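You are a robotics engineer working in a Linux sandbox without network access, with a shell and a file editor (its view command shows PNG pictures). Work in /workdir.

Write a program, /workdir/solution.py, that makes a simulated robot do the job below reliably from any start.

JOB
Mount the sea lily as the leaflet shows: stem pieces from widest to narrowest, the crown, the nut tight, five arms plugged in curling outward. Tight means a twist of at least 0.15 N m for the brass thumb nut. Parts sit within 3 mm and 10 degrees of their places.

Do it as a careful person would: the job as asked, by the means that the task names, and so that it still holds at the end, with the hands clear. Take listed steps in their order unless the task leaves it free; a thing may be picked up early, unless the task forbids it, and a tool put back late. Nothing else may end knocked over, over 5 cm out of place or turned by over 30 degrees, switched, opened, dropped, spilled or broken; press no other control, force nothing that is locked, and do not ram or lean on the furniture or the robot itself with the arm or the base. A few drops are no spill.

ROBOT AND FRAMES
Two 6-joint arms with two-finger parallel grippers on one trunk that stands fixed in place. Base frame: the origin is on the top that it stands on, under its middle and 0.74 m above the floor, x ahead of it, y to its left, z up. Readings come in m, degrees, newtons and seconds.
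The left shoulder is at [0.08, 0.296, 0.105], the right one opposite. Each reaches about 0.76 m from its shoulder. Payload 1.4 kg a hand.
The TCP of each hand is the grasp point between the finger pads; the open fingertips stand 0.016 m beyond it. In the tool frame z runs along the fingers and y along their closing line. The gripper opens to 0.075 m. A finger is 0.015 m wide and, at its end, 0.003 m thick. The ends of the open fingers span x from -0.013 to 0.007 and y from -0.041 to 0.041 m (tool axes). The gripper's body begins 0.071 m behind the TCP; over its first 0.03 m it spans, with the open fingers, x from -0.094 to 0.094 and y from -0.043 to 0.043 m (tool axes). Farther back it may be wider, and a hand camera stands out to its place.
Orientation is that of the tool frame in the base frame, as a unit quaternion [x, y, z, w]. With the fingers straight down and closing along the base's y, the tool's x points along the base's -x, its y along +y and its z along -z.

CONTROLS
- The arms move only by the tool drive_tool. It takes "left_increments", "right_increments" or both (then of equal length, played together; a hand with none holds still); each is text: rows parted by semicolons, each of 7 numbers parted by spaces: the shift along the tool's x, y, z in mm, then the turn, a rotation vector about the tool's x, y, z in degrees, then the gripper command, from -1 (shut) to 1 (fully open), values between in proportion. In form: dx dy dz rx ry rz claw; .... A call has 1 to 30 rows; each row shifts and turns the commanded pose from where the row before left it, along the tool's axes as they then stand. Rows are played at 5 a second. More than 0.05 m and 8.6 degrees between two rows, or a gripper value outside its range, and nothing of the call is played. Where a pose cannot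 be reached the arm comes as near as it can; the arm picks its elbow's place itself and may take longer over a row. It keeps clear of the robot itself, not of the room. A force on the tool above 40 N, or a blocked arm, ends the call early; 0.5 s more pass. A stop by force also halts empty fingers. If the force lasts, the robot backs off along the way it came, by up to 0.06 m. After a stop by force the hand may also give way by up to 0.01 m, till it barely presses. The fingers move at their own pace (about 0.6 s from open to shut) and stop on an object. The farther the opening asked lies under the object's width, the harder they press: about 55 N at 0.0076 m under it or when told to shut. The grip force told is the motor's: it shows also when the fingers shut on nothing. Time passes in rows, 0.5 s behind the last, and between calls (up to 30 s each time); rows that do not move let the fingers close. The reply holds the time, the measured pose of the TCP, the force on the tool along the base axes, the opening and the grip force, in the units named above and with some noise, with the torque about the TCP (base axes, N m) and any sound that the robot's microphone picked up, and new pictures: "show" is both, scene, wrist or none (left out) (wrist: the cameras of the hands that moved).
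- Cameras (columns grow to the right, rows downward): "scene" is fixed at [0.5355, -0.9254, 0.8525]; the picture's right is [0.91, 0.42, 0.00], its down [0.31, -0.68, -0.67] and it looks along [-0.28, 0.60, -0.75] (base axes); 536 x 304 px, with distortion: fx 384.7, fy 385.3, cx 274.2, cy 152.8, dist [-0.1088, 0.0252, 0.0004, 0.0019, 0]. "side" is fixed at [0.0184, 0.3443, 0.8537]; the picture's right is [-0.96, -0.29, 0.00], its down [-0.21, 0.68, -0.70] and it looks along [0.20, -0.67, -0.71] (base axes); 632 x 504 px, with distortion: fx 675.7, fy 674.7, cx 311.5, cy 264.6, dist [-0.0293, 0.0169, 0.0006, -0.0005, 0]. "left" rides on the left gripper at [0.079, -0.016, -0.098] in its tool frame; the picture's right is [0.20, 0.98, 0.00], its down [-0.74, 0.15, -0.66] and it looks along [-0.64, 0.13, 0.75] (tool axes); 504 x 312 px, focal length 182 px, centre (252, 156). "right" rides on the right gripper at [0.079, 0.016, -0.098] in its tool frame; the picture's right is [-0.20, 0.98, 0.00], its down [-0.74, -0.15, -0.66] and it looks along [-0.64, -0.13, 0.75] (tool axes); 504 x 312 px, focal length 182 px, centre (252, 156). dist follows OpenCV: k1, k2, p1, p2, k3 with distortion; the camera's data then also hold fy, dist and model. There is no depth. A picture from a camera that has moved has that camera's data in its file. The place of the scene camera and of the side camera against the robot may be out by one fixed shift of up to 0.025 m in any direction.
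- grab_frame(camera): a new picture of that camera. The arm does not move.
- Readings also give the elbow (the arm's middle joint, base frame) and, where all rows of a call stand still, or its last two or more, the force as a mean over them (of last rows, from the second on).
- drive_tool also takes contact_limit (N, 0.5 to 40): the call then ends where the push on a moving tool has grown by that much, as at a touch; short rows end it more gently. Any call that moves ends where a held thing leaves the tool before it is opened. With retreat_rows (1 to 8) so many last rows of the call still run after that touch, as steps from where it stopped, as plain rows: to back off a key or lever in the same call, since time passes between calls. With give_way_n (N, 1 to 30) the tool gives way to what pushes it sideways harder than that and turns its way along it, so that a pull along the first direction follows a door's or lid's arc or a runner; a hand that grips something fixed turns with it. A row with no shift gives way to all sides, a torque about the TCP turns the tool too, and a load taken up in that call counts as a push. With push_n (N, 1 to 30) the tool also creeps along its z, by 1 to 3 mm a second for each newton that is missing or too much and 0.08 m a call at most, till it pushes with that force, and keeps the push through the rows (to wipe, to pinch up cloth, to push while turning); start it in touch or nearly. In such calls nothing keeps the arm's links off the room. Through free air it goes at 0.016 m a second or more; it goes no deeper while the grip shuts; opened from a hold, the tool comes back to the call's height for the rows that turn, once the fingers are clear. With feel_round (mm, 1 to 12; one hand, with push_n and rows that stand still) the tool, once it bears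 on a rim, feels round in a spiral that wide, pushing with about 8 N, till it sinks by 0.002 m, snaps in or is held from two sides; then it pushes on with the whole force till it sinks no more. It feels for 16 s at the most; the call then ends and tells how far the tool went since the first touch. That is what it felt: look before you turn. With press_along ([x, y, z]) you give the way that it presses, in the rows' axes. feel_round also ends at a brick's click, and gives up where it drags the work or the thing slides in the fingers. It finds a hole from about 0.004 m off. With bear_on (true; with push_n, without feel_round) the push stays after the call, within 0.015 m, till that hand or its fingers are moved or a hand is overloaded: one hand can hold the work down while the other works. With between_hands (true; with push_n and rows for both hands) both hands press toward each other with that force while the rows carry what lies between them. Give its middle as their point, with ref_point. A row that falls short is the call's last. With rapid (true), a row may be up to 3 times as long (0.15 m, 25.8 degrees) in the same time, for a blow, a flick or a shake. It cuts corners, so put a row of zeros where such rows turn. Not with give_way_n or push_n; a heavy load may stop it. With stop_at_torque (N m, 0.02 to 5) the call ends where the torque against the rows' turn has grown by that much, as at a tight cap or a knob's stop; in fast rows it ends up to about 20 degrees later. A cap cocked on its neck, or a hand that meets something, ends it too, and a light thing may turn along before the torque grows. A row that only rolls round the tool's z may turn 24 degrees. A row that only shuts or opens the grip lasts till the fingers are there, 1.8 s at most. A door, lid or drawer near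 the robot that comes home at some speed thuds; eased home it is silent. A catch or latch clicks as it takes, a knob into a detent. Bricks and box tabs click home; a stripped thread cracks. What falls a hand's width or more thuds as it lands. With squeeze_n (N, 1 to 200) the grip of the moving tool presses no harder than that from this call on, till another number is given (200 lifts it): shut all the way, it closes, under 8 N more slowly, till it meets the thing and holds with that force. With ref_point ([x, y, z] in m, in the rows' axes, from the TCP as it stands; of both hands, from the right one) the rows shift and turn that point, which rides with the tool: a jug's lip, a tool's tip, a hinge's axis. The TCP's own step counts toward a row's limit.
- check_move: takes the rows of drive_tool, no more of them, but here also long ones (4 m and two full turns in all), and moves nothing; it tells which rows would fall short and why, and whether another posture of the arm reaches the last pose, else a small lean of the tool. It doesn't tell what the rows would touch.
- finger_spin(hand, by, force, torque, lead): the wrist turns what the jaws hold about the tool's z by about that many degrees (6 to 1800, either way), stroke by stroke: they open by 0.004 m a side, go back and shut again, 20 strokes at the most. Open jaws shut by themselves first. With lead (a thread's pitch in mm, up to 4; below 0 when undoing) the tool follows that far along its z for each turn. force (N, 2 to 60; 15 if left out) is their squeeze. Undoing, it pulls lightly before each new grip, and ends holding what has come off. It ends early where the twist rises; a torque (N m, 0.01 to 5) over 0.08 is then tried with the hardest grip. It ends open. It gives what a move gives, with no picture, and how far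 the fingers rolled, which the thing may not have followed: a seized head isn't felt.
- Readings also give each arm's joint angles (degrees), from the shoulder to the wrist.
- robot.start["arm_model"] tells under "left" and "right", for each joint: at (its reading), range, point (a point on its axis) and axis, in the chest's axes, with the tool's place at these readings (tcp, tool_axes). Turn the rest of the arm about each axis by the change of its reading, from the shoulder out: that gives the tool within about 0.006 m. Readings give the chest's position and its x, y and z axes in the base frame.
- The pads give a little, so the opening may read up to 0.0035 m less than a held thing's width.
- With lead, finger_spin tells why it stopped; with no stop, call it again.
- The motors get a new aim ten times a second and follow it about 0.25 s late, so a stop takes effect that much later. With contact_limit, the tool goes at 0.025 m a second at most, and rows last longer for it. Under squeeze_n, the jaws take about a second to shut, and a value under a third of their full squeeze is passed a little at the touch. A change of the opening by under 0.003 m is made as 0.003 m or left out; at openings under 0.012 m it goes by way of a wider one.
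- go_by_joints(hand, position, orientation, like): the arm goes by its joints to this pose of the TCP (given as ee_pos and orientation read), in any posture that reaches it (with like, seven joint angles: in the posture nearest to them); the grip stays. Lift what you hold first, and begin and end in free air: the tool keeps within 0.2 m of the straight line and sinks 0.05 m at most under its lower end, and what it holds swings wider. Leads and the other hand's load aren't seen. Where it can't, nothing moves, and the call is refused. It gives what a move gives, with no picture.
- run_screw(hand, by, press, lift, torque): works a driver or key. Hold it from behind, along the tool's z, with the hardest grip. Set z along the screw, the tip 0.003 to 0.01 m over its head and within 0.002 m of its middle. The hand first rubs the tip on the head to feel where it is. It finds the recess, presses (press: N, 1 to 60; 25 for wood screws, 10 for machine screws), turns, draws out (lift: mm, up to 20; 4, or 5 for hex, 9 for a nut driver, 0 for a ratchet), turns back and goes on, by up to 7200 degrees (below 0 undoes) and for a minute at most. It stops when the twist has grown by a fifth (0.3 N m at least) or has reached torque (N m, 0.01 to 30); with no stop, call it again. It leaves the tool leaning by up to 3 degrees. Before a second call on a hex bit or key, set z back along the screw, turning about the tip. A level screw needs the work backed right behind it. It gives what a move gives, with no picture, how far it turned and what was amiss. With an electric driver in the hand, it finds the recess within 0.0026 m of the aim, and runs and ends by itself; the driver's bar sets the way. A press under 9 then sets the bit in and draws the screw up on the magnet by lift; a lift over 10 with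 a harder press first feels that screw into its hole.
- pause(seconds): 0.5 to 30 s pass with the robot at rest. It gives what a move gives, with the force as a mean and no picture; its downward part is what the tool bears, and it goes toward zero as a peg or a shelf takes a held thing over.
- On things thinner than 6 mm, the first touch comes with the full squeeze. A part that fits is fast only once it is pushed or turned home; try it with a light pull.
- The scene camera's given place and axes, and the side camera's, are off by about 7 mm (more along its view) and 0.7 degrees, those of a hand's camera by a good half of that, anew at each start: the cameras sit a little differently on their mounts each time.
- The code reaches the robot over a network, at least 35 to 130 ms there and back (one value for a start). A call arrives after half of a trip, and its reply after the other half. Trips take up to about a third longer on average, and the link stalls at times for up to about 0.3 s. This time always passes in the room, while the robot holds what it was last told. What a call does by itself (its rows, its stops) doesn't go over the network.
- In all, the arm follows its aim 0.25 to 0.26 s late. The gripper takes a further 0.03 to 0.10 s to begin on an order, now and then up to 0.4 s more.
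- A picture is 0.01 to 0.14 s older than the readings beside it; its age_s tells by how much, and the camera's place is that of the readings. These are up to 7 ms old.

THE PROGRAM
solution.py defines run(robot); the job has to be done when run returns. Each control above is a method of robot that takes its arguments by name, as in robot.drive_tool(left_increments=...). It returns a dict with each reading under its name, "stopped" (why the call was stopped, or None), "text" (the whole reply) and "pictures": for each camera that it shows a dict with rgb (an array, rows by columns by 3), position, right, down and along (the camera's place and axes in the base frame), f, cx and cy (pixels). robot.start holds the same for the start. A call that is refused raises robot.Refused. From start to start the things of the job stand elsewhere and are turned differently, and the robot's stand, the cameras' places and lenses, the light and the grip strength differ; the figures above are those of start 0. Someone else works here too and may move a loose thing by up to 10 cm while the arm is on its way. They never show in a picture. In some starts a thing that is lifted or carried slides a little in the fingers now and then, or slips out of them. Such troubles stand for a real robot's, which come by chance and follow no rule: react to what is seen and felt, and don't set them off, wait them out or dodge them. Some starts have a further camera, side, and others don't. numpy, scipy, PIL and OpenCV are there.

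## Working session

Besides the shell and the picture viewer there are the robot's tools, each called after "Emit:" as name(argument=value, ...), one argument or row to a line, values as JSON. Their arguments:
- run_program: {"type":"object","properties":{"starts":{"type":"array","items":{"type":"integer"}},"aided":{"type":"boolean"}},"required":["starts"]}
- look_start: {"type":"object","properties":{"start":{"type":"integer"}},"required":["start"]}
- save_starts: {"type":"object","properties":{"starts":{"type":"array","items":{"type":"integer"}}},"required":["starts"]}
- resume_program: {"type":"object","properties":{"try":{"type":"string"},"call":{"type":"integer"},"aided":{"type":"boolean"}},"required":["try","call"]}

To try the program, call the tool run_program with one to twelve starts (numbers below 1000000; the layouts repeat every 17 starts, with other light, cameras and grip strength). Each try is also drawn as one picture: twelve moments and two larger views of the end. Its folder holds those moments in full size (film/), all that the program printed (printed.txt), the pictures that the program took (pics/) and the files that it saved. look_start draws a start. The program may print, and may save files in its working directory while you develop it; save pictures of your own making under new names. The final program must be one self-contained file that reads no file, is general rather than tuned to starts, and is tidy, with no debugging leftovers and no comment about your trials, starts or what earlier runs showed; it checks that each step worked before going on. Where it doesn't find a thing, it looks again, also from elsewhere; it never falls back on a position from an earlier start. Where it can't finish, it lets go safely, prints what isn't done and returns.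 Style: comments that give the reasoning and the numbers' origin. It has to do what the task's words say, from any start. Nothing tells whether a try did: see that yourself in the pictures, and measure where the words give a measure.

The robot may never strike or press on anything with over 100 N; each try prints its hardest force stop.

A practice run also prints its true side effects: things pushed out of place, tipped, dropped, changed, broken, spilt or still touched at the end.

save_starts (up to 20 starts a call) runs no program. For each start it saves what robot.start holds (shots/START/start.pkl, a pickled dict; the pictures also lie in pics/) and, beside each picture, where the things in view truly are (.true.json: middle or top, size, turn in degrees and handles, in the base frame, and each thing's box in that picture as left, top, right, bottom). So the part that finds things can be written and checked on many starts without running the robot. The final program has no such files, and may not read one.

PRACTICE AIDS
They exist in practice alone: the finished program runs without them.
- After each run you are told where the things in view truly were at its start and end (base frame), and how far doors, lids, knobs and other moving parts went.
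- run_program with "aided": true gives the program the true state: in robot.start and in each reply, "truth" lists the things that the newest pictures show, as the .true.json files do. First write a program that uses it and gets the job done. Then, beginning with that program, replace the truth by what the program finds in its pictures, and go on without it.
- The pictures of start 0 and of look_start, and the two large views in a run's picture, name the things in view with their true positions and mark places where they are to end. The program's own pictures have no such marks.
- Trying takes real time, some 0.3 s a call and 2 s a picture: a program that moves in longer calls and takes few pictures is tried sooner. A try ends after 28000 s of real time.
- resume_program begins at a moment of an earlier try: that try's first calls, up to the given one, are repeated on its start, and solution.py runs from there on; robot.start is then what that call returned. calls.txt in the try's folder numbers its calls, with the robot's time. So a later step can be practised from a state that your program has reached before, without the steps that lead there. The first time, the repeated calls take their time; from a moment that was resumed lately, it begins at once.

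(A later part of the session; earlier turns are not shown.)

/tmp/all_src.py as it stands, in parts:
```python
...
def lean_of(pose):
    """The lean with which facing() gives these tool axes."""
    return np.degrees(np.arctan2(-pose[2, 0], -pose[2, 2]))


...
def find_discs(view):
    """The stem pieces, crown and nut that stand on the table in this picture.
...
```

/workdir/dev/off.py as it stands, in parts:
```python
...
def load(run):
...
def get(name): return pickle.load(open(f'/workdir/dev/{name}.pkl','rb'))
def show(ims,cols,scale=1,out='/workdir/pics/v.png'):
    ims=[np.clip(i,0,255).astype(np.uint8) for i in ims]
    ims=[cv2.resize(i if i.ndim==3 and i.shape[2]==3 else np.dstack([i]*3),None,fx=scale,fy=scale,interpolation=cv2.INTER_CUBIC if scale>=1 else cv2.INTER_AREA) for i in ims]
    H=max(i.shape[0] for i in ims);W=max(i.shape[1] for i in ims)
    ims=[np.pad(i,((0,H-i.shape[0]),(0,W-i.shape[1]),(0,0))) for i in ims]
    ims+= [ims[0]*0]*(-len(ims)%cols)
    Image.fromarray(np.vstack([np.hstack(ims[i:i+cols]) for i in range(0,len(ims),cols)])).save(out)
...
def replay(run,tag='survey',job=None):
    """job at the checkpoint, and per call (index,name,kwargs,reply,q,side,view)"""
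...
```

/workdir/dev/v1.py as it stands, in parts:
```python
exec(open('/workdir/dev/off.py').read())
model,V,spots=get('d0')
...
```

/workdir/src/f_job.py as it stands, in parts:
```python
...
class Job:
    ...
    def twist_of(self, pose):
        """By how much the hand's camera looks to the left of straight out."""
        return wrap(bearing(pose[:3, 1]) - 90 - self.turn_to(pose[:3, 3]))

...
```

Emit:
run_program(
  starts=[5,8,11,14,15,16],
  aided=true,
)

```text
start 5: the program ran to its end; ended at 816 s after 393 calls; force stops 0; side effects: none; picture: runs/030_start5/film.png
truly, at the start (base frame, m): sea lily base middle [0.382, -0.355, 0.088], turned -72.0 degrees; widest stem piece middle [0.161, -0.348, 0.01], turned -59.0 degrees; wide stem piece middle [0.333, -0.191, 0.01], turned -69.0 degrees; middling stem piece middle [0.18, -0.156, 0.01], turned -27.0 degrees; narrow stem piece middle [0.268, -0.468, 0.01], turned -43.0 degrees; narrowest stem piece middle [0.215, -0.282, 0.01], turned -56.0 degrees; sea lily crown middle [0.463, -0.537, 0.015], turned -73.0 degrees; feathery arm middle [0.591, -0.446, 0.056], turned 75.0 degrees; feathery arm middle [0.624, -0.455, 0.056], turned 75.0 degrees; feathery arm middle [0.657, -0.464, 0.056], turned 75.0 degrees; feathery arm middle [0.69, -0.472, 0.056], turned 75.0 degrees; feathery arm middle [0.723, -0.481, 0.056], turned 75.0 degrees; brass thumb nut middle [0.308, -0.514, 0.006], turned -106.0 degrees; clamp thumb nut middle [-0.113, 0.17, 0.007], turned -135.0 degrees
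truly, at the end (base frame, m): sea lily base middle [0.382, -0.355, 0.088], turned -72.0 degrees; widest stem piece middle [0.379, -0.357, 0.046], turned -39.0 degrees; wide stem piece middle [0.379, -0.357, 0.066], turned -101.0 degrees; middling stem piece middle [0.379, -0.357, 0.086], turned -69.0 degrees; narrow stem piece middle [0.379, -0.357, 0.106], turned -14.0 degrees; narrowest stem piece middle [0.379, -0.356, 0.126], turned -30.0 degrees; sea lily crown middle [0.379, -0.356, 0.151], turned -69.0 degrees; feathery arm middle [0.591, -0.446, 0.056], turned 75.0 degrees; feathery arm middle [0.624, -0.455, 0.056], turned 75.0 degrees; feathery arm middle [0.657, -0.464, 0.056], turned 75.0 degrees; feathery arm middle [0.69, -0.472, 0.056], turned 75.0 degrees; feathery arm middle [0.723, -0.481, 0.056], turned 75.0 degrees; brass thumb nut middle [0.379, -0.357, 0.172], turned -104.0 degrees; arm holder middle [0.652, -0.482, 0.011], turned -15.0 degrees; sea lily leaflet middle [0.64, -0.158, 0.133], turned -43.0 degrees; clamp thumb nut middle [-0.113, 0.17, 0.007], turned -135.0 degrees
[41 63]    >> drive_tool {} OOR: row 1 (row 1: the arm would meet the robot's body; short by 0.003 m and 1.0 degrees)
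[368 771]    >> drive_tool {'stop_at_torque': 0.2} stopped in row 17 (right hand): the torque grew by the amount asked
[376 783]    >> drive_tool {'stop_at_torque': 0.2} stopped in row 2 (right hand): the torque grew by the amount asked
[386 800] TROUBLE an arm is out of reach
[388 803]    >> drive_tool {} OOR: row 8 (row 8: joint 4 at its end (1 is at the shoulder); short by 0.007 m and 0.0 degrees)
[392 815] TROUBLE an arm is out of reach
above exception, another exception occurred: | Traceback (most recent call last): | File "solution.py", line 1911, in run | File "solution.py", line 1880, in run | File "solution.py", line 1867, in build | File "solution.py", line 1872, in finish | File "solution.py", line 1854, in attempt | File "solution.py", line 1844, in back_off | File "solution.py", line 885, in line | <run_path>.Trouble: a pose is out of reach

start 8: the program ran to its end; ended at 1622 s after 852 calls; force stops 0; side effects: none; picture: runs/030_start8/film.png
truly, at the start (base frame, m): sea lily base middle [0.318, -0.253, 0.088], turned -37.0 degrees; widest stem piece middle [0.166, -0.275, 0.01], turned -44.0 degrees; wide stem piece middle [0.157, -0.083, 0.01], turned -11.0 degrees; middling stem piece middle [0.149, -0.206, 0.01], turned -55.0 degrees; narrow stem piece middle [0.214, -0.336, 0.01], turned -14.0 degrees; narrowest stem piece middle [0.195, -0.133, 0.01], turned -29.0 degrees; sea lily crown middle [0.381, -0.449, 0.015], turned -52.0 degrees; feathery arm middle [0.488, -0.38, 0.056], turned 58.0 degrees; feathery arm middle [0.517, -0.398, 0.056], turned 58.0 degrees; feathery arm middle [0.546, -0.417, 0.056], turned 58.0 degrees; feathery arm middle [0.574, -0.435, 0.056], turned 58.0 degrees; feathery arm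 middle [0.603, -0.453, 0.056], turned 58.0 degrees; brass thumb nut middle [0.246, -0.457, 0.006], turned -164.0 degrees; sea lily leaflet middle [0.511, -0.088, 0.133], turned -31.0 degrees; arm holder middle [0.536, -0.432, 0.011], turned -32.0 degrees
truly, at the end (base frame, m): sea lily base middle [0.292, -0.251, 0.088], turned 71.0 degrees; widest stem piece middle [0.295, -0.251, 0.046], turned 110.0 degrees; wide stem piece middle [0.295, -0.252, 0.066], turned 46.0 degrees; middling stem piece middle [0.295, -0.252, 0.086], turned 59.0 degrees; narrow stem piece middle [0.295, -0.252, 0.106], turned 142.0 degrees; narrowest stem piece middle [0.296, -0.252, 0.126], turned 40.0 degrees; sea lily crown middle [0.295, -0.252, 0.151], turned 69.0 degrees; feathery arm middle [0.273, -0.219, 0.201], turned 123.0 degrees; feathery arm middle [0.257, -0.263, 0.201], turned -165.0 degrees; feathery arm middle [0.294, -0.292, 0.201], turned -93.0 degrees; feathery arm middle [0.333, -0.266, 0.201], turned -21.0 degrees; feathery arm middle [0.331, -0.132, 0.004], turned -21.0 degrees; brass thumb nut middle [0.295, -0.252, 0.172], turned -18.0 degrees; sea lily leaflet middle [0.511, -0.088, 0.133], turned -31.0 degrees
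[38 62] moved widest stem piece [-6.87 -0.34  0.  ]
[91 62] TROUBLE the widest stem piece is out of reach
[119 85] moved widest stem piece [-16.79 -89.25   0.  ]
[185 129] base moved [-0.    0.   -0.06]
[466 792]    >> drive_tool {'stop_at_torque': 0.2} stopped in row 10 (right hand): the torque grew by the amount asked
[566 1023] drag [ 0.53 -0.43 -0.57] [ 0.51 -0.43 -0.74] [-0.05 -0.    0.02] 15
[571 1035] dragged 0.0598 [1.4 0.5 3.1]
[837 1587] TROUBLE an arm does not go into its socket
[843 1600] TROUBLE found no place to look from
[846 1608] TROUBLE found no place to look from
[849 1615] TROUBLE found no place to look from
[851 1618]    >> drive_tool {} OOR: row 3 (row 3: joint 4 at its end (1 is at the shoulder); short by 0.007 m and 0.0 degrees)
ost recent call last): | File "solution.py", line 1911, in run | File "solution.py", line 1880, in run | File "solution.py", line 1867, in build | File "solution.py", line 1872, in finish | File "solution.py", line 1850, in attempt | File "solution.py", line 1807, in plug_arm | File "solution.py", line 1680, in look_at_crown | File "solution.py", line 1180, in look_at | <run_path>.Trouble: found no place to look from

start 11: the program ran to its end; ended at 1127 s after 464 calls; force stops 0; side effects: none; picture: runs/030_start11/film.png
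truly, at the start (base frame, m): sea lily base middle [0.375, -0.267, 0.088], turned -25.0 degrees; widest stem piece middle [0.187, -0.394, 0.01], turned -16.0 degrees; wide stem piece middle [0.277, -0.136, 0.01], turned -71.0 degrees; middling stem piece middle [0.147, -0.212, 0.01], turned -78.0 degrees; narrow stem piece middle [0.261, -0.399, 0.01], turned -84.0 degrees; narrowest stem piece middle [0.232, -0.113, 0.01], turned -65.0 degrees; sea lily crown middle [0.354, -0.528, 0.015], turned -64.0 degrees; feathery arm middle [0.487, -0.387, 0.056], turned 23.0 degrees; feathery arm middle [0.501, -0.418, 0.056], turned 23.0 degrees; feathery arm middle [0.514, -0.449, 0.056], turned 23.0 degrees; feathery arm middle [0.528, -0.48, 0.056], turned 23.0 degrees; feathery arm middle [0.541, -0.512, 0.056], turned 23.0 degrees; brass thumb nut middle [0.321, -0.446, 0.006], turned -144.0 degrees; arm holder middle [0.497, -0.457, 0.011], turned -67.0 degrees
truly, at the end (base frame, m): sea lily base middle [0.355, -0.26, 0.088], turned -17.0 degrees; widest stem piece middle [0.355, -0.263, 0.046], turned 53.0 degrees; wide stem piece middle [0.354, -0.263, 0.066], turned -106.0 degrees; middling stem piece middle [0.354, -0.263, 0.086], turned -75.0 degrees; narrow stem piece middle [0.354, -0.264, 0.106], turned -45.0 degrees; narrowest stem piece middle [0.354, -0.263, 0.126], turned -93.0 degrees; sea lily crown middle [0.354, -0.263, 0.151], turned -8.0 degrees; feathery arm middle [0.381, -0.235, 0.201], turned 45.0 degrees; feathery arm middle [0.335, -0.228, 0.201], turned 118.0 degrees; feathery arm middle [0.315, -0.271, 0.201], turned -170.0 degrees; feathery arm middle [0.348, -0.303, 0.201], turned -98.0 degrees; feathery arm middle [0.389, -0.281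, 0.201], turned -26.0 degrees; brass thumb nut middle [0.354, -0.263, 0.172], turned -123.0 degrees; arm holder middle [0.493, -0.454, 0.011], turned -67.0 degrees
[306 744]    >> drive_tool {'stop_at_torque': 0.2} stopped in row 12 (right hand): the torque grew by the amount asked
[459 1114] regrip 0 0.0057
[464 1127] DONE 7.917 5.899

start 14: the program ran to its end; ended at 1329 s after 624 calls; force stops 0; side effects: none; picture: runs/030_start14/film.png
truly, at the start (base frame, m): sea lily base middle [0.421, -0.342, 0.088], turned -31.0 degrees; widest stem piece middle [0.227, -0.468, 0.01], turned -45.0 degrees; wide stem piece middle [0.324, -0.246, 0.01], turned -55.0 degrees; middling stem piece middle [0.202, -0.137, 0.01], turned -71.0 degrees; narrow stem piece middle [0.197, -0.361, 0.01], turned -21.0 degrees; narrowest stem piece middle [0.311, -0.392, 0.01], turned -59.0 degrees; sea lily crown middle [0.401, -0.531, 0.015], turned -83.0 degrees; feathery arm middle [0.526, -0.439, 0.056], turned 77.0 degrees; feathery arm middle [0.559, -0.447, 0.056], turned 77.0 degrees; feathery arm middle [0.593, -0.455, 0.056], turned 77.0 degrees; feathery arm middle [0.626, -0.463, 0.056], turned 77.0 degrees; feathery arm middle [0.659, -0.47, 0.056], turned 77.0 degrees; brass thumb nut middle [0.309, -0.458, 0.006], turned -145.0 degrees; arm holder middle [0.588, -0.473, 0.011], turned -13.0 degrees
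truly, at the end (base frame, m): sea lily base middle [0.421, -0.342, 0.088], turned -31.0 degrees; widest stem piece middle [0.421, -0.345, 0.046], turned -9.0 degrees; wide stem piece middle [0.42, -0.345, 0.066], turned -77.0 degrees; middling stem piece middle [0.42, -0.345, 0.086], turned -127.0 degrees; narrow stem piece middle [0.421, -0.345, 0.106], turned 31.0 degrees; narrowest stem piece middle [0.42, -0.345, 0.126], turned -25.0 degrees; sea lily crown middle [0.42, -0.346, 0.151], turned -99.0 degrees; feathery arm middle [0.526, -0.439, 0.056], turned 77.0 degrees; feathery arm middle [0.559, -0.447, 0.056], turned 77.0 degrees; feathery arm middle [0.593, -0.455, 0.056], turned 77.0 degrees; feathery arm middle [0.626, -0.463, 0.056], turned 77.0 degrees; feathery arm middle [0.659, -0.47, 0.056], turned 77.0 degrees; brass thumb nut middle [0.42, -0.345, 0.172], turned -137.0 degrees; arm holder middle [0.588, -0.473, 0.011], turned -13.0 degrees; sea lily leaflet middle [0.564, -0.172, 0.133], turned -44.0 degrees
[390 803] TROUBLE the crown does not go on the rod
[616 1316]    >> drive_tool {'stop_at_torque': 0.2} stopped in row 14 (right hand): the torque grew by the amount asked
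[623 1328] TROUBLE an arm is out of reach
above exception, another exception occurred: | Traceback (most recent call last): | File "solution.py", line 1911, in run | File "solution.py", line 1880, in run | File "solution.py", line 1867, in build | File "solution.py", line 1872, in finish | File "solution.py", line 1854, in attempt | File "solution.py", line 1844, in back_off | File "solution.py", line 885, in line | <run_path>.Trouble: a pose is out of reach

start 15: the program ran to its end; ended at 1177 s after 514 calls; force stops 0; side effects: none; picture: runs/030_start15/film.png
truly, at the start (base frame, m): sea lily base middle [0.365, -0.308, 0.088], turned -40.0 degrees; widest stem piece middle [0.197, -0.268, 0.01], turned -17.0 degrees; wide stem piece middle [0.124, -0.157, 0.01], turned -27.0 degrees; middling stem piece middle [0.185, -0.115, 0.01], turned -80.0 degrees; narrow stem piece middle [0.216, -0.433, 0.01], turned -83.0 degrees; narrowest stem piece middle [0.243, -0.182, 0.01], turned -11.0 degrees; sea lily crown middle [0.404, -0.57, 0.015], turned -26.0 degrees; feathery arm middle [0.574, -0.447, 0.056], turned 9.0 degrees; feathery arm middle [0.58, -0.481, 0.056], turned 9.0 degrees; feathery arm middle [0.585, -0.514, 0.056], turned 9.0 degrees; feathery arm middle [0.591, -0.548, 0.056], turned 9.0 degrees; feathery arm middle [0.596, -0.581, 0.056], turned 9.0 degrees; brass thumb nut middle [0.289, -0.48, 0.006], turned -98.0 degrees; sea lily leaflet middle [0.486, -0.044, 0.133], turned -58.0 degrees; arm holder middle [0.567, -0.517, 0.011], turned -81.0 degrees
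truly, at the end (base frame, m): sea lily base middle [0.358, -0.291, 0.088], turned -30.0 degrees; widest stem piece middle [0.356, -0.294, 0.046], turned -1.0 degrees; wide stem piece middle [0.357, -0.295, 0.066], turned -62.0 degrees; middling stem piece middle [0.357, -0.294, 0.086], turned -132.0 degrees; narrow stem piece middle [0.357, -0.294, 0.106], turned -34.0 degrees; narrowest stem piece middle [0.356, -0.294, 0.126], turned -36.0 degrees; sea lily crown middle [0.357, -0.294, 0.151], turned 39.0 degrees; feathery arm middle [0.394, -0.279, 0.201], turned 21.0 degrees; feathery arm middle [0.354, -0.254, 0.201], turned 93.0 degrees; feathery arm middle [0.318, -0.284, 0.201], turned 165.0 degrees; feathery arm middle [0.334, -0.327, 0.201], turned -123.0 degrees; feathery arm middle [0.381, -0.325, 0.201], turned -51.0 degrees; brass thumb nut middle [0.357, -0.294, 0.172], turned -74.0 degrees; sea lily leaflet middle [0.486, -0.044, 0.133], turned -58.0 degrees; arm holder middle [0.563, -0.513, 0.011], turned -81.0 degrees
[336 762]    >> drive_tool {'stop_at_torque': 0.2} stopped in row 16 (right hand): the torque grew by the amount asked
[509 1164] regrip 0 0.0057
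[514 1177] DONE 9.753 -3.712

start 16: the program ran to its end; ended at 112 s after 286 calls; force stops 0; side effects: none; picture: runs/030_start16/film.png
truly, at the start (base frame, m): sea lily base middle [0.338, -0.31, 0.088], turned -39.0 degrees; widest stem piece middle [0.133, -0.359, 0.01], turned -73.0 degrees; wide stem piece middle [0.147, -0.102, 0.01], turned -48.0 degrees; middling stem piece middle [0.234, -0.23, 0.01], turned -38.0 degrees; narrow stem piece middle [0.166, -0.418, 0.01], turned -20.0 degrees; narrowest stem piece middle [0.245, -0.182, 0.01], turned -19.0 degrees; sea lily crown middle [0.372, -0.511, 0.015], turned -29.0 degrees; feathery arm middle [0.467, -0.41, 0.056], turned 42.0 degrees; feathery arm middle [0.489, -0.435, 0.056], turned 42.0 degrees; feathery arm middle [0.512, -0.46, 0.056], turned 42.0 degrees; feathery arm middle [0.535, -0.485, 0.056], turned 42.0 degrees; feathery arm middle [0.558, -0.511, 0.056], turned 42.0 degrees; brass thumb nut middle [0.258, -0.377, 0.006], turned -134.0 degrees; sea lily leaflet middle [0.483, -0.043, 0.133], turned -47.0 degrees; arm holder middle [0.499, -0.473, 0.011], turned -48.0 degrees
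truly, at the end (base frame, m): sea lily base middle [0.338, -0.31, 0.088], turned -39.0 degrees; widest stem piece middle [0.133, -0.359, 0.01], turned -73.0 degrees; wide stem piece middle [0.147, -0.102, 0.01], turned -48.0 degrees; middling stem piece middle [0.234, -0.23, 0.01], turned -38.0 degrees; narrow stem piece middle [0.166, -0.418, 0.01], turned -20.0 degrees; narrowest stem piece middle [0.245, -0.182, 0.01], turned -19.0 degrees; sea lily crown middle [0.372, -0.511, 0.015], turned -29.0 degrees; feathery arm middle [0.467, -0.41, 0.056], turned 42.0 degrees; feathery arm middle [0.489, -0.435, 0.056], turned 42.0 degrees; feathery arm middle [0.512, -0.46, 0.056], turned 42.0 degrees; feathery arm middle [0.535, -0.485, 0.056], turned 42.0 degrees; feathery arm middle [0.558, -0.511, 0.056], turned 42.0 degrees; brass thumb nut middle [0.258, -0.377, 0.006], turned -134.0 degrees; sea lily leaflet middle [0.483, -0.043, 0.133], turned -47.0 degrees; arm holder middle [0.499, -0.473, 0.011], turned -48.0 degrees
[79 41] TROUBLE the widest stem piece is out of reach
[147 69] TROUBLE the widest stem piece is out of reach
[215 84] TROUBLE the widest stem piece is out of reach
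[283 99] TROUBLE the widest stem piece is out of reach
st recent call last): | File "solution.py", line 1911, in run | File "solution.py", line 1880, in run | File "solution.py", line 1863, in build | File "solution.py", line 1850, in attempt | File "solution.py", line 1471, in mount | File "solution.py", line 1441, in bring_to_rod | File "solution.py", line 1409, in take | File "solution.py", line 1361, in plan | <run_path>.Trouble: the widest stem piece is out of reach
```

```bash
cd /workdir && grep -v -E "^\[[0-9]+\] +(tap|stroke|saved|more)" runs/030_start8/more.txt | cut -c1-200 | sed -E 's/([0-9]\.[0-9]{2})[0-9]{4,}/\1/g'
```

```text
[15] curl 1.21 -0.15
[15] base [ 0.31 -0.25  5.63] holder [ 0.53 -0.43 -0.57] 7 12
[37] plan widest stem piece [ 160.5  -273.56   10.  ] -30.0 -0.0 (array([ 224.64, -394.8 ,   17.68]), np.float64(-40.0), np.float64(-0.0))
[95] stack 22.00
[118] plan widest stem piece [ 153.63 -273.91   10.  ] -45.0 -0.0 (array([ 224.64, -394.8 ,   17.68]), np.float64(-40.0), np.float64(-0.0))
[163] plan widest stem piece [ 136.84 -363.16   10.  ] -15.0 -19.99 (array([ 224.64, -394.8 ,   18.43]), np.float64(-40.0), np.float64(-19.99))
[169] grip widest stem piece True 0.0343 50.9 [-3.1   0.25  8.11]
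[177] plan widest stem piece [ 224.21 -393.64   10.  ] -20.0 14.0 None
[183] grip widest stem piece True 0.0347 50.6 [2.68 0.64 7.33]
[185] at rod 0.0347 [ -0.41   3.75 -58.52]
[186] at rod 0.0347 [0.24 0.05 2.86]
[199] stack 4.16e-14
[199] plan wide stem piece [151.8  -82.54  10.  ] 0.0 14.0 None
[205] grip wide stem piece True 0.0296 50.6 [1.2  0.17 6.91]
[207] at rod 0.0296 [-0.47  1.1   6.73]
[219] stack -0.99
[221] plan middling stem piece [ 143.51 -205.42   10.  ] -40.0 14.0 None
[226] grip middling stem piece True 0.0252 50.7 [1.32 0.26 7.25]
[228] at rod 0.0252 [-0.13  0.29  3.46]
[238] stack 6.93e-14
[240] plan narrow stem piece [ 207.46 -333.58   10.  ] -20.0 14.0 None
[246] grip narrow stem piece True 0.0211 51.3 [ 2.51 -0.53  7.35]
[248] at rod 0.0211 [ 0.09 -0.33  3.54]
[272] stack -0.99
[272] plan narrowest stem piece [ 189.06 -131.74   10.  ] 0.0 14.0 None
[277] grip narrowest stem piece True 0.0167 50.9 [ 1.2  -0.48  6.89]
[279] at rod 0.0167 [-0.35  0.57  6.3 ]
[296] stack 1.11e-13
[296] plan crown [ 373.41 -447.53   15.  ] 0.0 16.0 None
[302] grip crown True 0.0568 50.9 [ 1.22 -0.34  6.93]
[304] at rod 0.0568 [-0.12 -0.57  1.47]
[331] plan nut [ 239.26 -455.77    6.  ] 0.0 12.0 None
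[338] grip nut True 0.0228 51.1 [ 3.18 -0.09 11.54]
[340] at rod 0.0228 [ 0.01 -0.79  0.84]
[347] nut touch 0.54
[468] nut tight 2172.45 0.32
[471] base [-0.43  0.92  0.05] [([0.317, -0.249, 0.088], -41.0, 0)]
[472] crown [0, 1, 2, 3, 4] [-0.92 -0.87] 12.69 None 0.85 [([0.315, -0.251, 0.151], -41.0, 0)]
[473] holder [ 1.84 -1.32  4.6 ]
[473] curl 0.74 -0.24
[474] near holder [0.21 2.12 5.17]
[480] grip arm 0 42 0.0058 [33.08  0.61 32.67]
[482] lifted [-1.1  -1.1   0.87] [([0.535, -0.433, 0.011], -32.0, 0)]
[491] over crown 0.0058 0.01 slid -1.71
[498] in [  1.16  -0.45 -12.26] [-3.1 -0.7  0.6]
[500] turned -48 -44.12 [-1.1 -2.4 -1.8] [0.04, -0.14, 0.84]
[503] base [ -4.7    1.44 -35.01] [([0.314, -0.248, 0.088], -76.0, 0)]
[504] crown [2, 3, 4] [-0.83 -0.36] -22.65 2.78 1.0 [([0.31, -0.249, 0.151], -76.0, 0)]
[505] near holder [-1.26 -1.65 -0.67]
[511] grip arm 1 42 0.0058 [32.33  0.12 33.05]
[513] lifted [-0.08  1.51  3.64] [([0.535, -0.432, 0.011], -32.0, 0)]
[523] over crown 0.0058 33.15 slid -2.16
[530] in [  0.82   0.77 -11.9 ] [0.1 0.2 1.2]
[532] turned -84 -80.97 [-0.3 -3.3 -2.2] [0.09, -0.1, 0.8]
[535] base [ -5.32  -1.37 -72.35] [([0.308, -0.252, 0.088], -148.0, 0)]
[536] crown [3, 4] [-0.37  0.37] -94.85 2.76 0.96875 [([0.306, -0.25, 0.151], -149.0, 0)]
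[537] near holder [-0.43  0.48 -3.54]
[540] grip arm 2 42 0.0058 [37.21  0.65 32.13]
[542] lifted [-0.67  0.59 -4.53] [([0.534, -0.433, 0.011], -32.0, 0)]
[553] over crown 0.0058 32.84 slid -1.80
[560] in [  1.24   1.09 -11.87] [ 0.6 -0.8  4. ]
[562] turned -84 -80.78 [-1.2 -2.1 -2.2] [0.0, -0.08, 0.81]
[565] base [ -6.58   0.93 -70.96] [([0.298, -0.252, 0.088], 141.0, 0)]
[566] crown [4] [ 0.9  -0.18] -164.97 4.66 1.0 [([0.3, -0.25, 0.151], 139.0, 0)]
[574] holder [ -1.8   -1.64 -20.45]
[575] near holder [-0.01  1.58 -0.28]
[578] grip arm 3 42 0.0054 [28.79 -1.36 27.82]
[580] lifted [ -1.69   0.74 -10.53] [([0.51, -0.432, 0.011], -43.0, 0)]
[591] over crown 0.0054 34.60 slid -2.73
[598] in [  1.36   0.47 -12.14] [0.6 0.6 1.9]
[600] turned -84 -81.12 [-0.6 -3.2 -1.5] [0.0, -0.04, 0.8]
[603] base [ -8.47  -1.98 -70.06] [([0.292, -0.251, 0.088], 71.0, 0)]
[604] crown [4] [-1.59 -1.33] -239.42 0.67 0.5 [([0.295, -0.252, 0.151], 69.0, 0)]
[605] crown [] [ 3.31 -0.26] -249.31 -9.21 0.6875 [([0.295, -0.252, 0.151], 69.0, 0)]
[606] near holder [ -1.35   0.49 -12.19]
[612] grip arm 4 47 0.0058 [36.16  0.91 29.54]
[614] lifted [0.69 1.01 5.44] [([0.51, -0.433, 0.011], -44.0, 0)]
[624] over crown 0.0058 26.36 slid -1.79
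```

```bash
cd /workdir && cat > dev/taps.py <<'EOF'
import re,sys,numpy as np
for run in sys.argv[1:]:
    print(run,end=': ');n=0;last=None;name=''
    for l in open(f'/workdir/runs/{run}/more.txt'):
        w=l.split()
        if len(w)>1 and w[1]=='tap':
            n+=1;last=l;continue
        if n:
            v=re.findall(r'\[([^\]]*)\]',last)[2].split()
            print('%s %d (%.1f %.1f)'%(name,n,float(v[0]),float(v[1])),end=' | ');n=0
        if len(w)>2 and w[1]=='grip': name=w[2][:7]
    print()
EOF
python3 dev/taps.py 029_start0 030_start{5,8,11,14,15}
```

```text
029_start0: widest 5 (0.2 0.4) | wide 12 (-0.6 -1.1) | middlin 19 (2.0 -0.6) | narrow 5 (0.2 0.1) | narrowe 5 (-0.1 -0.3) | crown 5 (0.2 -0.4) | nut 1 (-0.2 -0.5) | arm 4 (-1.5 -0.7) | arm 2 (-0.6 -0.6) | arm 2 (0.3 -0.6) | 
030_start5: widest 5 (-1.0 -0.0) | wide 9 (-1.3 -0.4) | middlin 5 (0.1 0.3) | narrow 6 (-0.1 0.1) | narrowe 5 (0.0 -0.1) | crown 5 (0.3 0.0) | nut 2 (0.6 -0.5) | 
030_start8: widest 5 (-0.4 -0.2) | wide 5 (0.4 -0.0) | middlin 5 (0.1 0.4) | narrow 9 (-0.5 0.1) | narrowe 7 (0.1 -1.0) | crown 9 (-0.2 0.1) | nut 1 (0.6 -0.0) | arm 2 (0.8 -0.1) | arm 2 (0.6 0.8) | arm 2 (1.1 0.8) | arm 2 (1.4 -0.7) | arm 70 (-2.3 2.8) | 
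030_start11: widest 5 (0.8 0.1) | wide 5 (0.5 -0.0) | middlin 16 (0.1 -0.6) | narrow 5 (-0.6 0.4) | narrowe 5 (0.3 0.3) | crown 5 (0.1 0.2) | nut 2 (0.0 0.1) | arm 2 (0.3 1.2) | arm 2 (0.3 0.3) | arm 2 (0.6 0.5) | arm 2 (1.5 -0.2) | arm 2 (0.2 -0.4) | 
030_start14: widest 10 (-1.7 0.9) | wide 7 (-0.1 0.2) | middlin 5 (0.3 -1.2) | narrow 7 (-0.3 -0.2) | narrowe 13 (-0.5 -0.5) | crown 70 (5.7 -1.7) | crown 9 (-0.1 -0.8) | nut 1 (0.5 -0.4) | 
030_start15: widest 10 (-0.9 -0.6) | wide 9 (-0.1 -0.8) | middlin 5 (-0.1 -0.0) | narrow 5 (-0.6 0.5) | narrowe 5 (-0.1 -0.5) | crown 5 (-0.1 0.0) | nut 2 (0.5 0.7) | arm 4 (0.1 0.2) | arm 2 (0.8 0.2) | arm 4 (0.9 -0.1) | arm 2 (1.4 -0.6) | arm 2 (0.4 -0.5) | 
```

```bash
cd /workdir && sed -E 's/([0-9]\.[0-9]{2})[0-9]{4,}/\1/g' runs/030_start14/more.txt | awk '/grip crown/{f=1} f' | head -32 | cut -c1-150;  sed -E 's/([0-9]\.[0-9]{2})[0-9]{4,}/\1/g' runs/030_start14/more.txt | awk '/grip crown/{f=1} f' | sed -n 70,95p | cut -c1-150; cat > /tmp/a.py <<'EOF'
exec(open('/workdir/dev/off.py').read())
job,L=replay('030_start14')
V=[l for l in L if l and l['v'] is not None and 160<l['i']<420]
print([l['i'] for l in V])
job2,L2=replay('030_start8')
W=[l for l in L2 if l and l['v'] is not None and 602<l['i']<606]
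show([l['v'].rgb for l in V[:]+W],3,0.8)
EOF
python3 /tmp/a.py
```

```text
[176] grip crown True 0.0566 52.8 [ 1.64 -0.44  6.6 ]
[178] at rod 0.0566 [ 0.03 -0.62 -6.21]
[183]    tap 0 [0. 0.] aim -6.0 [ 0.04 -0.83 -4.59] [ 0.1 -0.4 -1.4]
[184]    tap 0 [0. 0.] aim -12.0 [ 0.29  0.3  -9.38] [ 0.3  0.7 -0.3]
[187]    tap 1 [-0.22  0.77] aim -13.4 [-0.51  0.74 -9.59] [-5.3  0.  -4.5]
[190]    tap 2 [ 0.38 -0.69] aim -13.6 [  0.33  -0.73 -11.41] [ 0.7  0.3 -0.8]
[193]    tap 3 [1.03 1.26] aim -15.4 [ 1.1   2.62 -9.55] [ 0.  -0.1  1. ]
[196]    tap 4 [-1.09  0.05] aim -13.5 [-1.34 -0.25 -9.39] [1.7 0.2 0.5]
[199]    tap 5 [ 1.61 -0.54] aim -13.4 [ 2.01 -2.15 -9.43] [ 1.  -0.1  0.8]
[202]    tap 6 [-0.15  1.95] aim -13.4 [-0.14  2.8  -9.52] [ 0.  -0.3  1.3]
[205]    tap 7 [-0.56 -1.35] aim -13.5 [-0.39 -2.44 -9.57] [1.4 0.2 2.2]
[208]    tap 8 [2.15 0.97] aim -13.6 [ 2.94  1.09 -9.35] [ 1.8 -0.3  0.1]
[211]    tap 9 [-1.65  1.1 ] aim -13.3 [-2.75  1.74 -9.44] [ 6.9 -1.9  6. ]
[214]    tap 10 [ 1.23 -1.71] aim -13.4 [  0.29  -1.82 -10.08] [-1.2  0.  -2.2]
[217]    tap 11 [0.99 2.51] aim -14.1 [-0.05  2.31 -9.6 ] [-0.1 -0.3 -0.5]
[220]    tap 12 [-1.81 -0.92] aim -13.6 [-1.95 -0.29 -9.44] [2.  0.2 1. ]
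[223]    tap 13 [ 2.76 -0.25] aim -13.4 [ 2.05  0.38 -9.26] [-0.5  0.7 -0.7]
[226]    tap 14 [-1.21  2.44] aim -13.3 [-1.55  1.75 -9.74] [-2.6  1.5 -0.5]
[229]    tap 15 [-0.06 -2.39] aim -13.7 [ 0.01 -2.61 -9.6 ] [-1.6  0.8 -2.2]
[232]    tap 16 [2.44 2.1 ] aim -13.6 [ 2.79  3.16 -9.54] [1.5 1.  0.2]
[235]    tap 17 [-2.59  0.42] aim -13.5 [-2.43 -0.05 -8.88] [-1.7  0.8 -2. ]
[238]    tap 18 [ 2.39 -1.8 ] aim -12.9 [ 1.67 -1.78 -8.39] [ 0.5  0.  -1.5]
[241]    tap 19 [0.16 3.35] aim -12.4 [-0.24  4.5  -8.18] [-1.6  0.7 -2. ]
[244]    tap 20 [-1.72 -2.1 ] aim -12.2 [-1.32 -0.97 -7.58] [-0.6 -0.3 -0.4]
[247]    tap 21 [3.47 0.72] aim -11.6 [ 2.71  0.53 -6.99] [-2.   1.2 -1.4]
[250]    tap 22 [-2.4   2.18] aim -11.0 [-2.27  1.69 -8.36] [-2.4  0.8 -2.2]
[253]    tap 23 [ 1.02 -2.98] aim -12.4 [ 0.97 -3.14 -7.84] [ 0.7  0.1 -1.1]
[256]    tap 24 [2.01 3.27] aim -11.8 [ 2.58  3.5  -8.37] [-1.4 -0.5 -2.3]
[259]    tap 25 [-3.05 -0.76] aim -12.4 [-3.41 -1.72 -9.09] [-6.6  0.1 -7.2]
[262]    tap 26 [ 3.53 -1.21] aim -13.1 [ 4.15 -0.51 -8.59] [1.5 0.  1.3]
[265]    tap 27 [-1.1   3.66] aim -12.6 [-1.27  4.14 -9.12] [-3.2  0.2 -3. ]
[268]    tap 28 [-0.98 -3.18] aim -13.1 [-1.18 -2.73 -9.05] [0.8 0.1 0.2]
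[382]    tap 66 [1.76 5.79] aim -11.7 [ 2.09  4.99 -8.22] [-3.   0.4 -4.4]
[385]    tap 67 [-4.54 -2.78] aim -12.2 [-4.95 -3.01 -8.06] [-2.1  0.9 -1.9]
[388]    tap 68 [ 5.98 -0.71] aim -12.1 [ 5.71 -1.73 -6.25] [0.  1.  0.4]
[390] saved trouble391
[398] plan crown [ 266.58 -374.19   15.  ] 0.0 20.0 None
[404] grip crown True 0.0566 52.9 [2.2  0.38 6.62]
[406] at rod 0.0566 [ 0.34 -0.12 -7.81]
[410]    tap 0 [0. 0.] aim -6.0 [ 0.15  1.05 -6.76] [ 0.4  0.1 -1.1]
[411]    tap 0 [0. 0.] aim -12.0 [-0.59  0.48 -9.28] [0.1 0.5 1.7]
[414]    tap 1 [-0.37  1.53] aim -13.3 [-0.22  1.47 -9.37] [1.4 1.4 1.4]
[417]    tap 2 [0.24 0.07] aim -13.4 [  0.41  -0.77 -13.11] [ 0.3  1.  -1.1]
[418]    tap 0 [0.24 0.07] aim -19.4 [  0.57  -0.95 -20.32] [-5.8  1.4 -6.4]
[419]    tap 0 [0.24 0.07] aim -25.4 [  0.74  -0.23 -21.51] [ 2.1 -0.4  3.3]
[422]    tap 1 [ 0.06 -0.47] aim -25.5 [  0.46   0.5  -22.27] [ 0.4 -0.4  0.8]
[425]    tap 2 [ 0.66 -1.93] aim -26.3 [  0.05  -0.78 -26.6 ] [ 1.3  0.7 -0.3]
[426]    tap 0 [ 0.66 -1.93] aim -31.0 [ -0.07  -0.83 -31.74] [-0.2  0.8 -2.9]
[432] saved nut
[432] plan nut [ 307.57 -454.31    6.  ] 0.0 16.0 None
[440] grip nut True 0.0227 53.0 [ 2.84  0.66 11.69]
[442] at rod 0.0227 [ 0.47 -1.   -4.98]
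[449] nut touch 0.49
[454]    tap 0 [0. 0.] aim -6.0 [ 0.45 -0.43 -6.67] [ 2.8 -0.9  1.9]
[455] stroke 0 39 0.0224 0.1 [-1.7 -0.9 -2.5]
[460] stroke 1 120 0.0224 0.11 [-5.9 -0.3 -4.6]
[466] stroke 2 199 0.0227 0.14 [ 3.9 -0.1  3.6]
[472] stroke 3 278 0.0224 0.11 [-3.6 -0.3 -0.6]
[169, 170, 176, 178, 397, 398, 399, 404, 406]
```

View /workdir/pics/v.png

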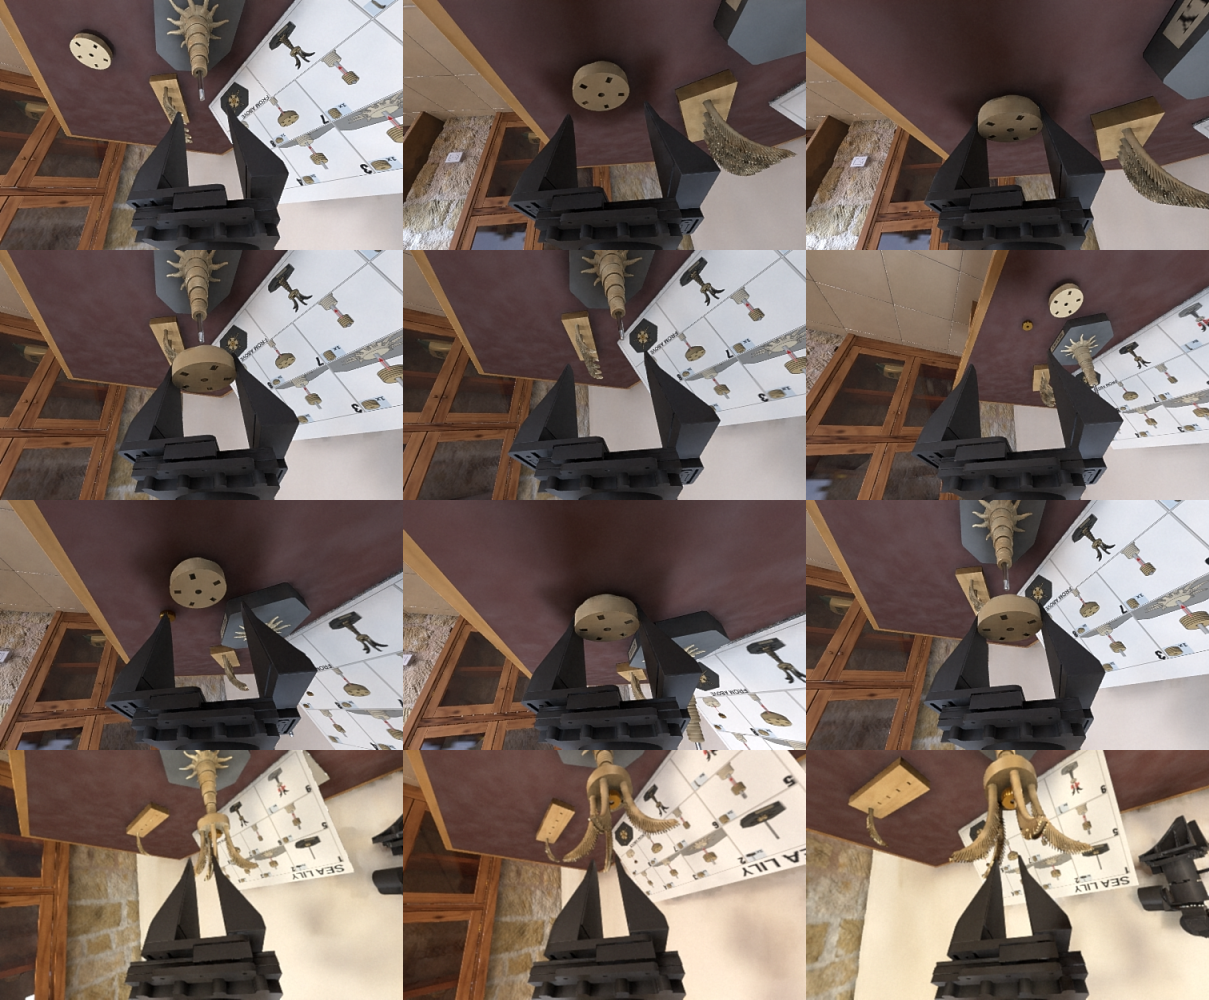

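```bash
cd /workdir && cat dev/x11.py; cat runs/027_start8/printed.txt | cut -c1-200 | head -70; cat > /tmp/a.py <<'EOF'
exec(open('/workdir/dev/off.py').read())
job2,L2=replay('030_start8')
W=[l for l in L2 if l and l['v'] is not None and l['i'] in (5,38,119,164)]
for l in W: print(l['i'],[(d.kind,(d.top*1000).round(1),round(d.radius*1000,1)) for d in find_discs(l['v'])])
job,L=replay('030_start16')
V=[l for l in L if l and l['v'] is not None and l['i'] in (4,5)]
show([l['v'].rgb for l in W+V],3,0.8)
EOF
python3 /tmp/a.py
```

```text
def run(robot):
    import re,pickle
    job=Job(robot);hand=job.hand;arm=hand.arm
    hand.travel(job.polar(0.22,10,0.12,0,0),job.blocks())
    out=[]
    for opening in (0.075,0.03):
      hand.grip(opening)
      for turn in (10,-40,70) if opening>0.05 else (10,):
        for z in (0.017,0.057):
          for tw in (0,-20,-40,-60,-80,-100,20,40,60,80,100) if turn==10 and opening>0.05 else (0,-60,60):
            s=''
            for lean in (20,10,0,-10,-20,-30,-40):
                poses=[job.polar(0.22,turn,0.12,tw,max(lean,0)),job.polar(0.2,turn,z,tw,lean),job.polar(0.03,turn,z,tw,lean)]
                rows=hand.rows(poses)
                t=robot.check_move(right_increments=hand.text(rows))['text']
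                m=re.findall(r"row (\d): ([^;]*); short by ([\d.]+) m and ([\d.]+)",t)
                if not m: v=30
                elif m[0][0]!='3': v=-1
                else: v=30+1000*float(m[0][2])
                out.append((opening,turn,z,tw,lean,v,t))
                s+=' %4.0f%s'%(v,'' if not m or 'body' in m[0][1] else '*')
            print(opening,turn,z,tw,s)
    pickle.dump(out,open('grid.pkl','wb'))
0.075 10 0.017 0    -1  198  174  154  134  116   98
0.075 10 0.017 -20   161  148  134  111  101   91   82
0.075 10 0.017 -40   136  128  115  100   91   89   84
0.075 10 0.017 -60   149  144  136  127  114  104  102
0.075 10 0.017 -80   148  148  147  143  136  127  113
0.075 10 0.017 -100   150  151  151  149  146  143  137
0.075 10 0.017 20    -1  199  179  161  145  124  104
0.075 10 0.017 40   168  168  159  152  141  124  108
0.075 10 0.017 60   143  136  128  117  120  120  117
0.075 10 0.017 80   147  146  143  138  130  131  132
0.075 10 0.017 100   148  149  146  152  155  156  154
0.075 10 0.057 0    -1  180  155  132  114  104   95
0.075 10 0.057 -20   119  106   98   90   86   87   88
0.075 10 0.057 -40   136  126  117  109  103   99  100
0.075 10 0.057 -60   148  144  137  131  123  119  112
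0.075 10 0.057 -80   148  146  145  142  139  135  130
0.075 10 0.057 -100   140  144  148  149  149  147  145
0.075 10 0.057 20    -1  183  164  139  120  111  102
0.075 10 0.057 40   157  150  143  132  117  107  100
0.075 10 0.057 60   147  139  130  122  115  108  107
0.075 10 0.057 80   152  148  143  138  134  127  122
0.075 10 0.057 100   141  143  144  144  142  140  151
0.075 -40 0.017 0    -1   -1  183  161  142  120  105
0.075 -40 0.017 -60   154  154  154  152  151  148  146
0.075 -40 0.017 60   148  144  136  127  115  119  118
0.075 -40 0.057 0    -1  188  165  140  120  122  123
0.075 -40 0.057 -60   145  139  137  137  138  138  138
0.075 -40 0.057 60   153  146  139  131  124  116  111
0.075 70 0.017 0   192  178  153  133  114   95   92
0.075 70 0.017 -60   170  164  157  150  148  145  143
0.075 70 0.017 60   167  161  156  150   -1   -1   -1
0.075 70 0.057 0   181  157  132  111  106  109   -1*
0.075 70 0.057 -60   149  149  150  151  152  153  154
0.075 70 0.057 60   147  147  148  150  152   -1   -1
0.03 10 0.017 0    -1  195  172  151  131  113   96
0.03 10 0.017 -60   135  130  122  112  102   91   83
0.03 10 0.017 60   131  123  123  116  122  120  112
0.03 10 0.057 0   199  176  152  128  111  102   -1*
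0.03 10 0.057 -60   130  124  119  114  108  102   98
0.03 10 0.057 60   130  123  115  107  100   94   96
5 [('stem', array([ 160.6, -273.7,   20. ]), np.float64(17.9)), ('stem', array([ 189. , -131.9,   20. ]), np.float64(8.8)), ('stem', array([ 208.3, -334.7,   20. ]), np.float64(11.2)), ('nut', array([ 239.4, -455.8,   12. ]), np.float64(11.0))]
38 [('stem', array([ 153.6, -273.9,   20. ]), np.float64(17.5)), ('stem', array([ 200.5, -332.5,   20. ]), np.float64(10.7)), ('nut', array([ 230.3, -450.6,   12. ]), np.float64(10.5))]
119 [('stem', array([ 136.8, -363.2,   20. ]), np.float64(17.7)), ('stem', array([ 143.5, -205.4,   20. ]), np.float64(13.1)), ('stem', array([ 208.5, -334.2,   20. ]), np.float64(10.8))]
164 [('stem', array([ 136.2, -363.8,   20. ]), np.float64(17.8)), ('stem', array([ 208. , -334.6,   20. ]), np.float64(10.9)), ('nut', array([ 239.3, -455.8,   12. ]), np.float64(11.1)), ('crown', array([ 373.4, -447.5,   30. ]), np.float64(29.3))]
```

View /workdir/pics/v.png

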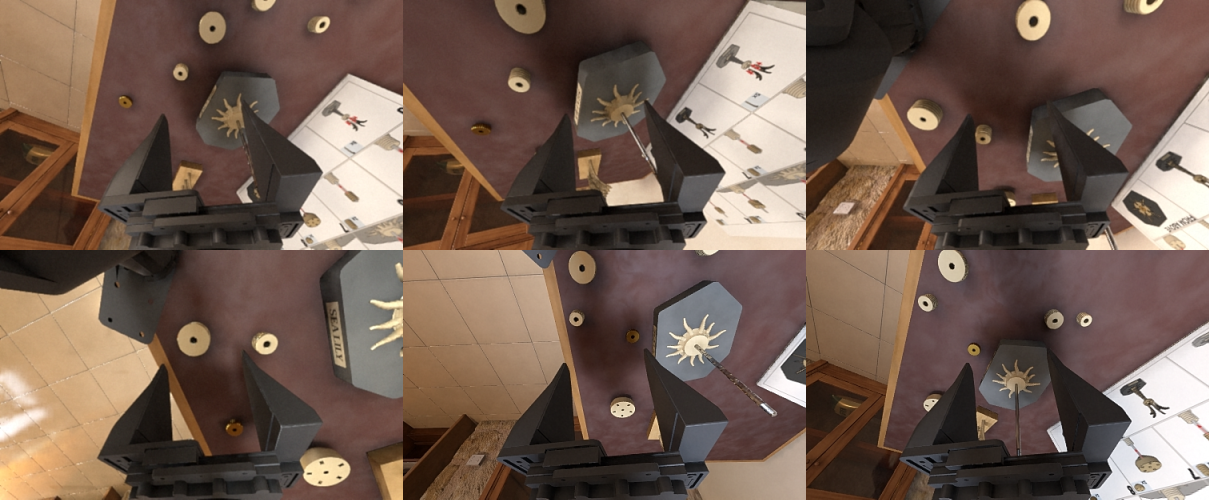

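```bash
cd /workdir && cat > /tmp/a.py <<'EOF'
exec(open('/workdir/dev/off.py').read())
job,L=replay('030_start8')
LL=pickle.load(open('runs/030_start8/log.pkl','rb'))
for i in (15,38,92,93,119):
    l=L[i]
    if l is None: print(i,LL[i][0]);continue
    print(i,l['n'],len(l['k'].get('right_increments','').split(';')),l['r']['time'],l['pose'][:3,3]*1000,job.twist_of(l['pose']),lean_of(l['pose']),np.degrees(l['q']),{k:v for k,v in l['r']['pictures'].get('right',{}).items() if k=='age_s'})
print(LL[38][1]['right_increments'].replace(';','\n'));print(LL[38][2]['text'])
print(LL[37][2]['text'])
EOF
python3 /tmp/a.py
```

```text
15 drive_tool 10 41.8 [ 431.34 -400.36  222.53] -15.560416757506346 28.421167817019054 [-13.33  14.55  67.2   71.11  97.17  14.65] {'age_s': 0.101}
38 drive_tool 23 61.5 [ 235.74 -255.37   93.29] -28.876300527839078 14.313288473160025 [  6.01 -24.83 130.92  58.32  86.74  20.99] {'age_s': 0.082}
92 drive_tool 3 69.6 [ 236.   -253.9    92.99] -29.44901758042755 14.241162521597069 [  6.07 -24.83 131.04  58.1   86.39  21.3 ] {}
93 drive_tool 8 71.8 [ 191.58 -267.34  114.64] -30.842747406922626 -0.003547505495819425 [  6.99 -18.81 122.56  77.71  90.68  22.72] {}
119 drive_tool 16 85.0 [ 183.02 -266.24   58.58] -44.34972683209361 0.2709092853591084 [  3.65 -21.5  137.07  65.03  89.53  31.73] {'age_s': 0.095}
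5.4557 -1.9910 -5.9858 -0.2009 0.1657 -0.5438 1.0000
11.3540 -3.8669 -11.5265 -0.4065 0.3257 -1.0862 1.0000
18.1004 -5.4005 -16.1128 -0.6213 0.4740 -1.6257 1.0000
19.3089 -4.7227 -14.5974 -0.6348 0.4561 -1.6214 1.0000
20.3537 -3.9878 -12.9967 -0.6477 0.4378 -1.6171 1.0000
21.2264 -3.2117 -11.3232 -0.6602 0.4191 -1.6128 1.0000
21.9205 -2.4105 -9.5897 -0.6721 0.3999 -1.6085 1.0000
22.4321 -1.6007 -7.8097 -0.6834 0.3804 -1.6042 1.0000
22.7590 -0.7983 -5.9971 -0.6942 0.3604 -1.5999 1.0000
15.2659 -0.0209 -2.9658 -0.4685 0.2290 -1.0642 1.0000
7.6391 0.1533 -1.1691 -0.2359 0.1111 -0.5314 1.0000
2.4698 3.4803 6.8639 -0.3664 1.0484 0.0819 1.0000
5.5172 6.8813 13.6180 -0.6419 2.1128 0.1473 1.0000
9.5936 9.9442 20.2040 -0.7329 3.1987 0.1837 1.0000
10.9301 9.2348 20.0571 -0.4536 3.2177 0.1464 1.0000
12.2125 8.3301 19.8937 -0.1723 3.2177 0.1165 1.0000
13.4194 7.2348 19.7132 0.1095 3.1986 0.0941 1.0000
14.5300 5.9564 19.5152 0.3904 3.1604 0.0794 1.0000
15.5244 4.5049 19.2991 0.6685 3.1031 0.0724 1.0000
10.7237 2.1449 12.8307 0.5982 2.0276 0.0486 1.0000
5.4370 0.8092 6.4218 0.3443 0.9994 0.0253 1.0000
0.0000 0.0000 0.0000 0.0000 0.0000 0.0000 1.0000
0.0000 0.0000 0.0000 0.0000 0.0000 0.0000 1.0000
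time: 61.5
left_ee_pos: [0.2993, 0.2426, 0.1274]
left_orientation: [-0.001, 1.0, -0.003, -0.006]
left_ft_force: [1.0, 0.3, 0.9]
left_mean force: [0.19, 0.28, 0.08]
left_wrist_torque: [0.0, 0.02, 0.0]
left_width: 0.0751
left_grasp_force: 0.0
left_joint angles: [11.1, 4.2, 0.0, 99.8, 76.6, 89.5, 11.2]
left_elbow: [0.0991, 0.2918, 0.368]
right_ee_pos: [0.2424, -0.2554, 0.0929]
right_orientation: [0.126, 0.982, 0.059, 0.125]
right_ft_force: [-11.2, -2.5, 25.4]
right_mean force: [-9.09, -5.05, 25.71]
right_wrist_torque: [0.87, -2.91, -0.23]
right_width: 0.0748
right_grasp_force: 0.0
right_joint angles: [6.0, -24.8, 0.0, 130.9, 58.3, 86.8, 21.0]
right_elbow: [-0.0302, -0.3099, 0.3449]
right joints allow a turn about the tool's z of: [70.0, -20.0]
chest position: [0.0001, 0.0002, 0.1049]
chest axes: [[1.0, 0.0, 0.0003], [0.0, 1.0, -0.0002], [-0.0003, 0.0002, 1.0]]
every row is in reach
```

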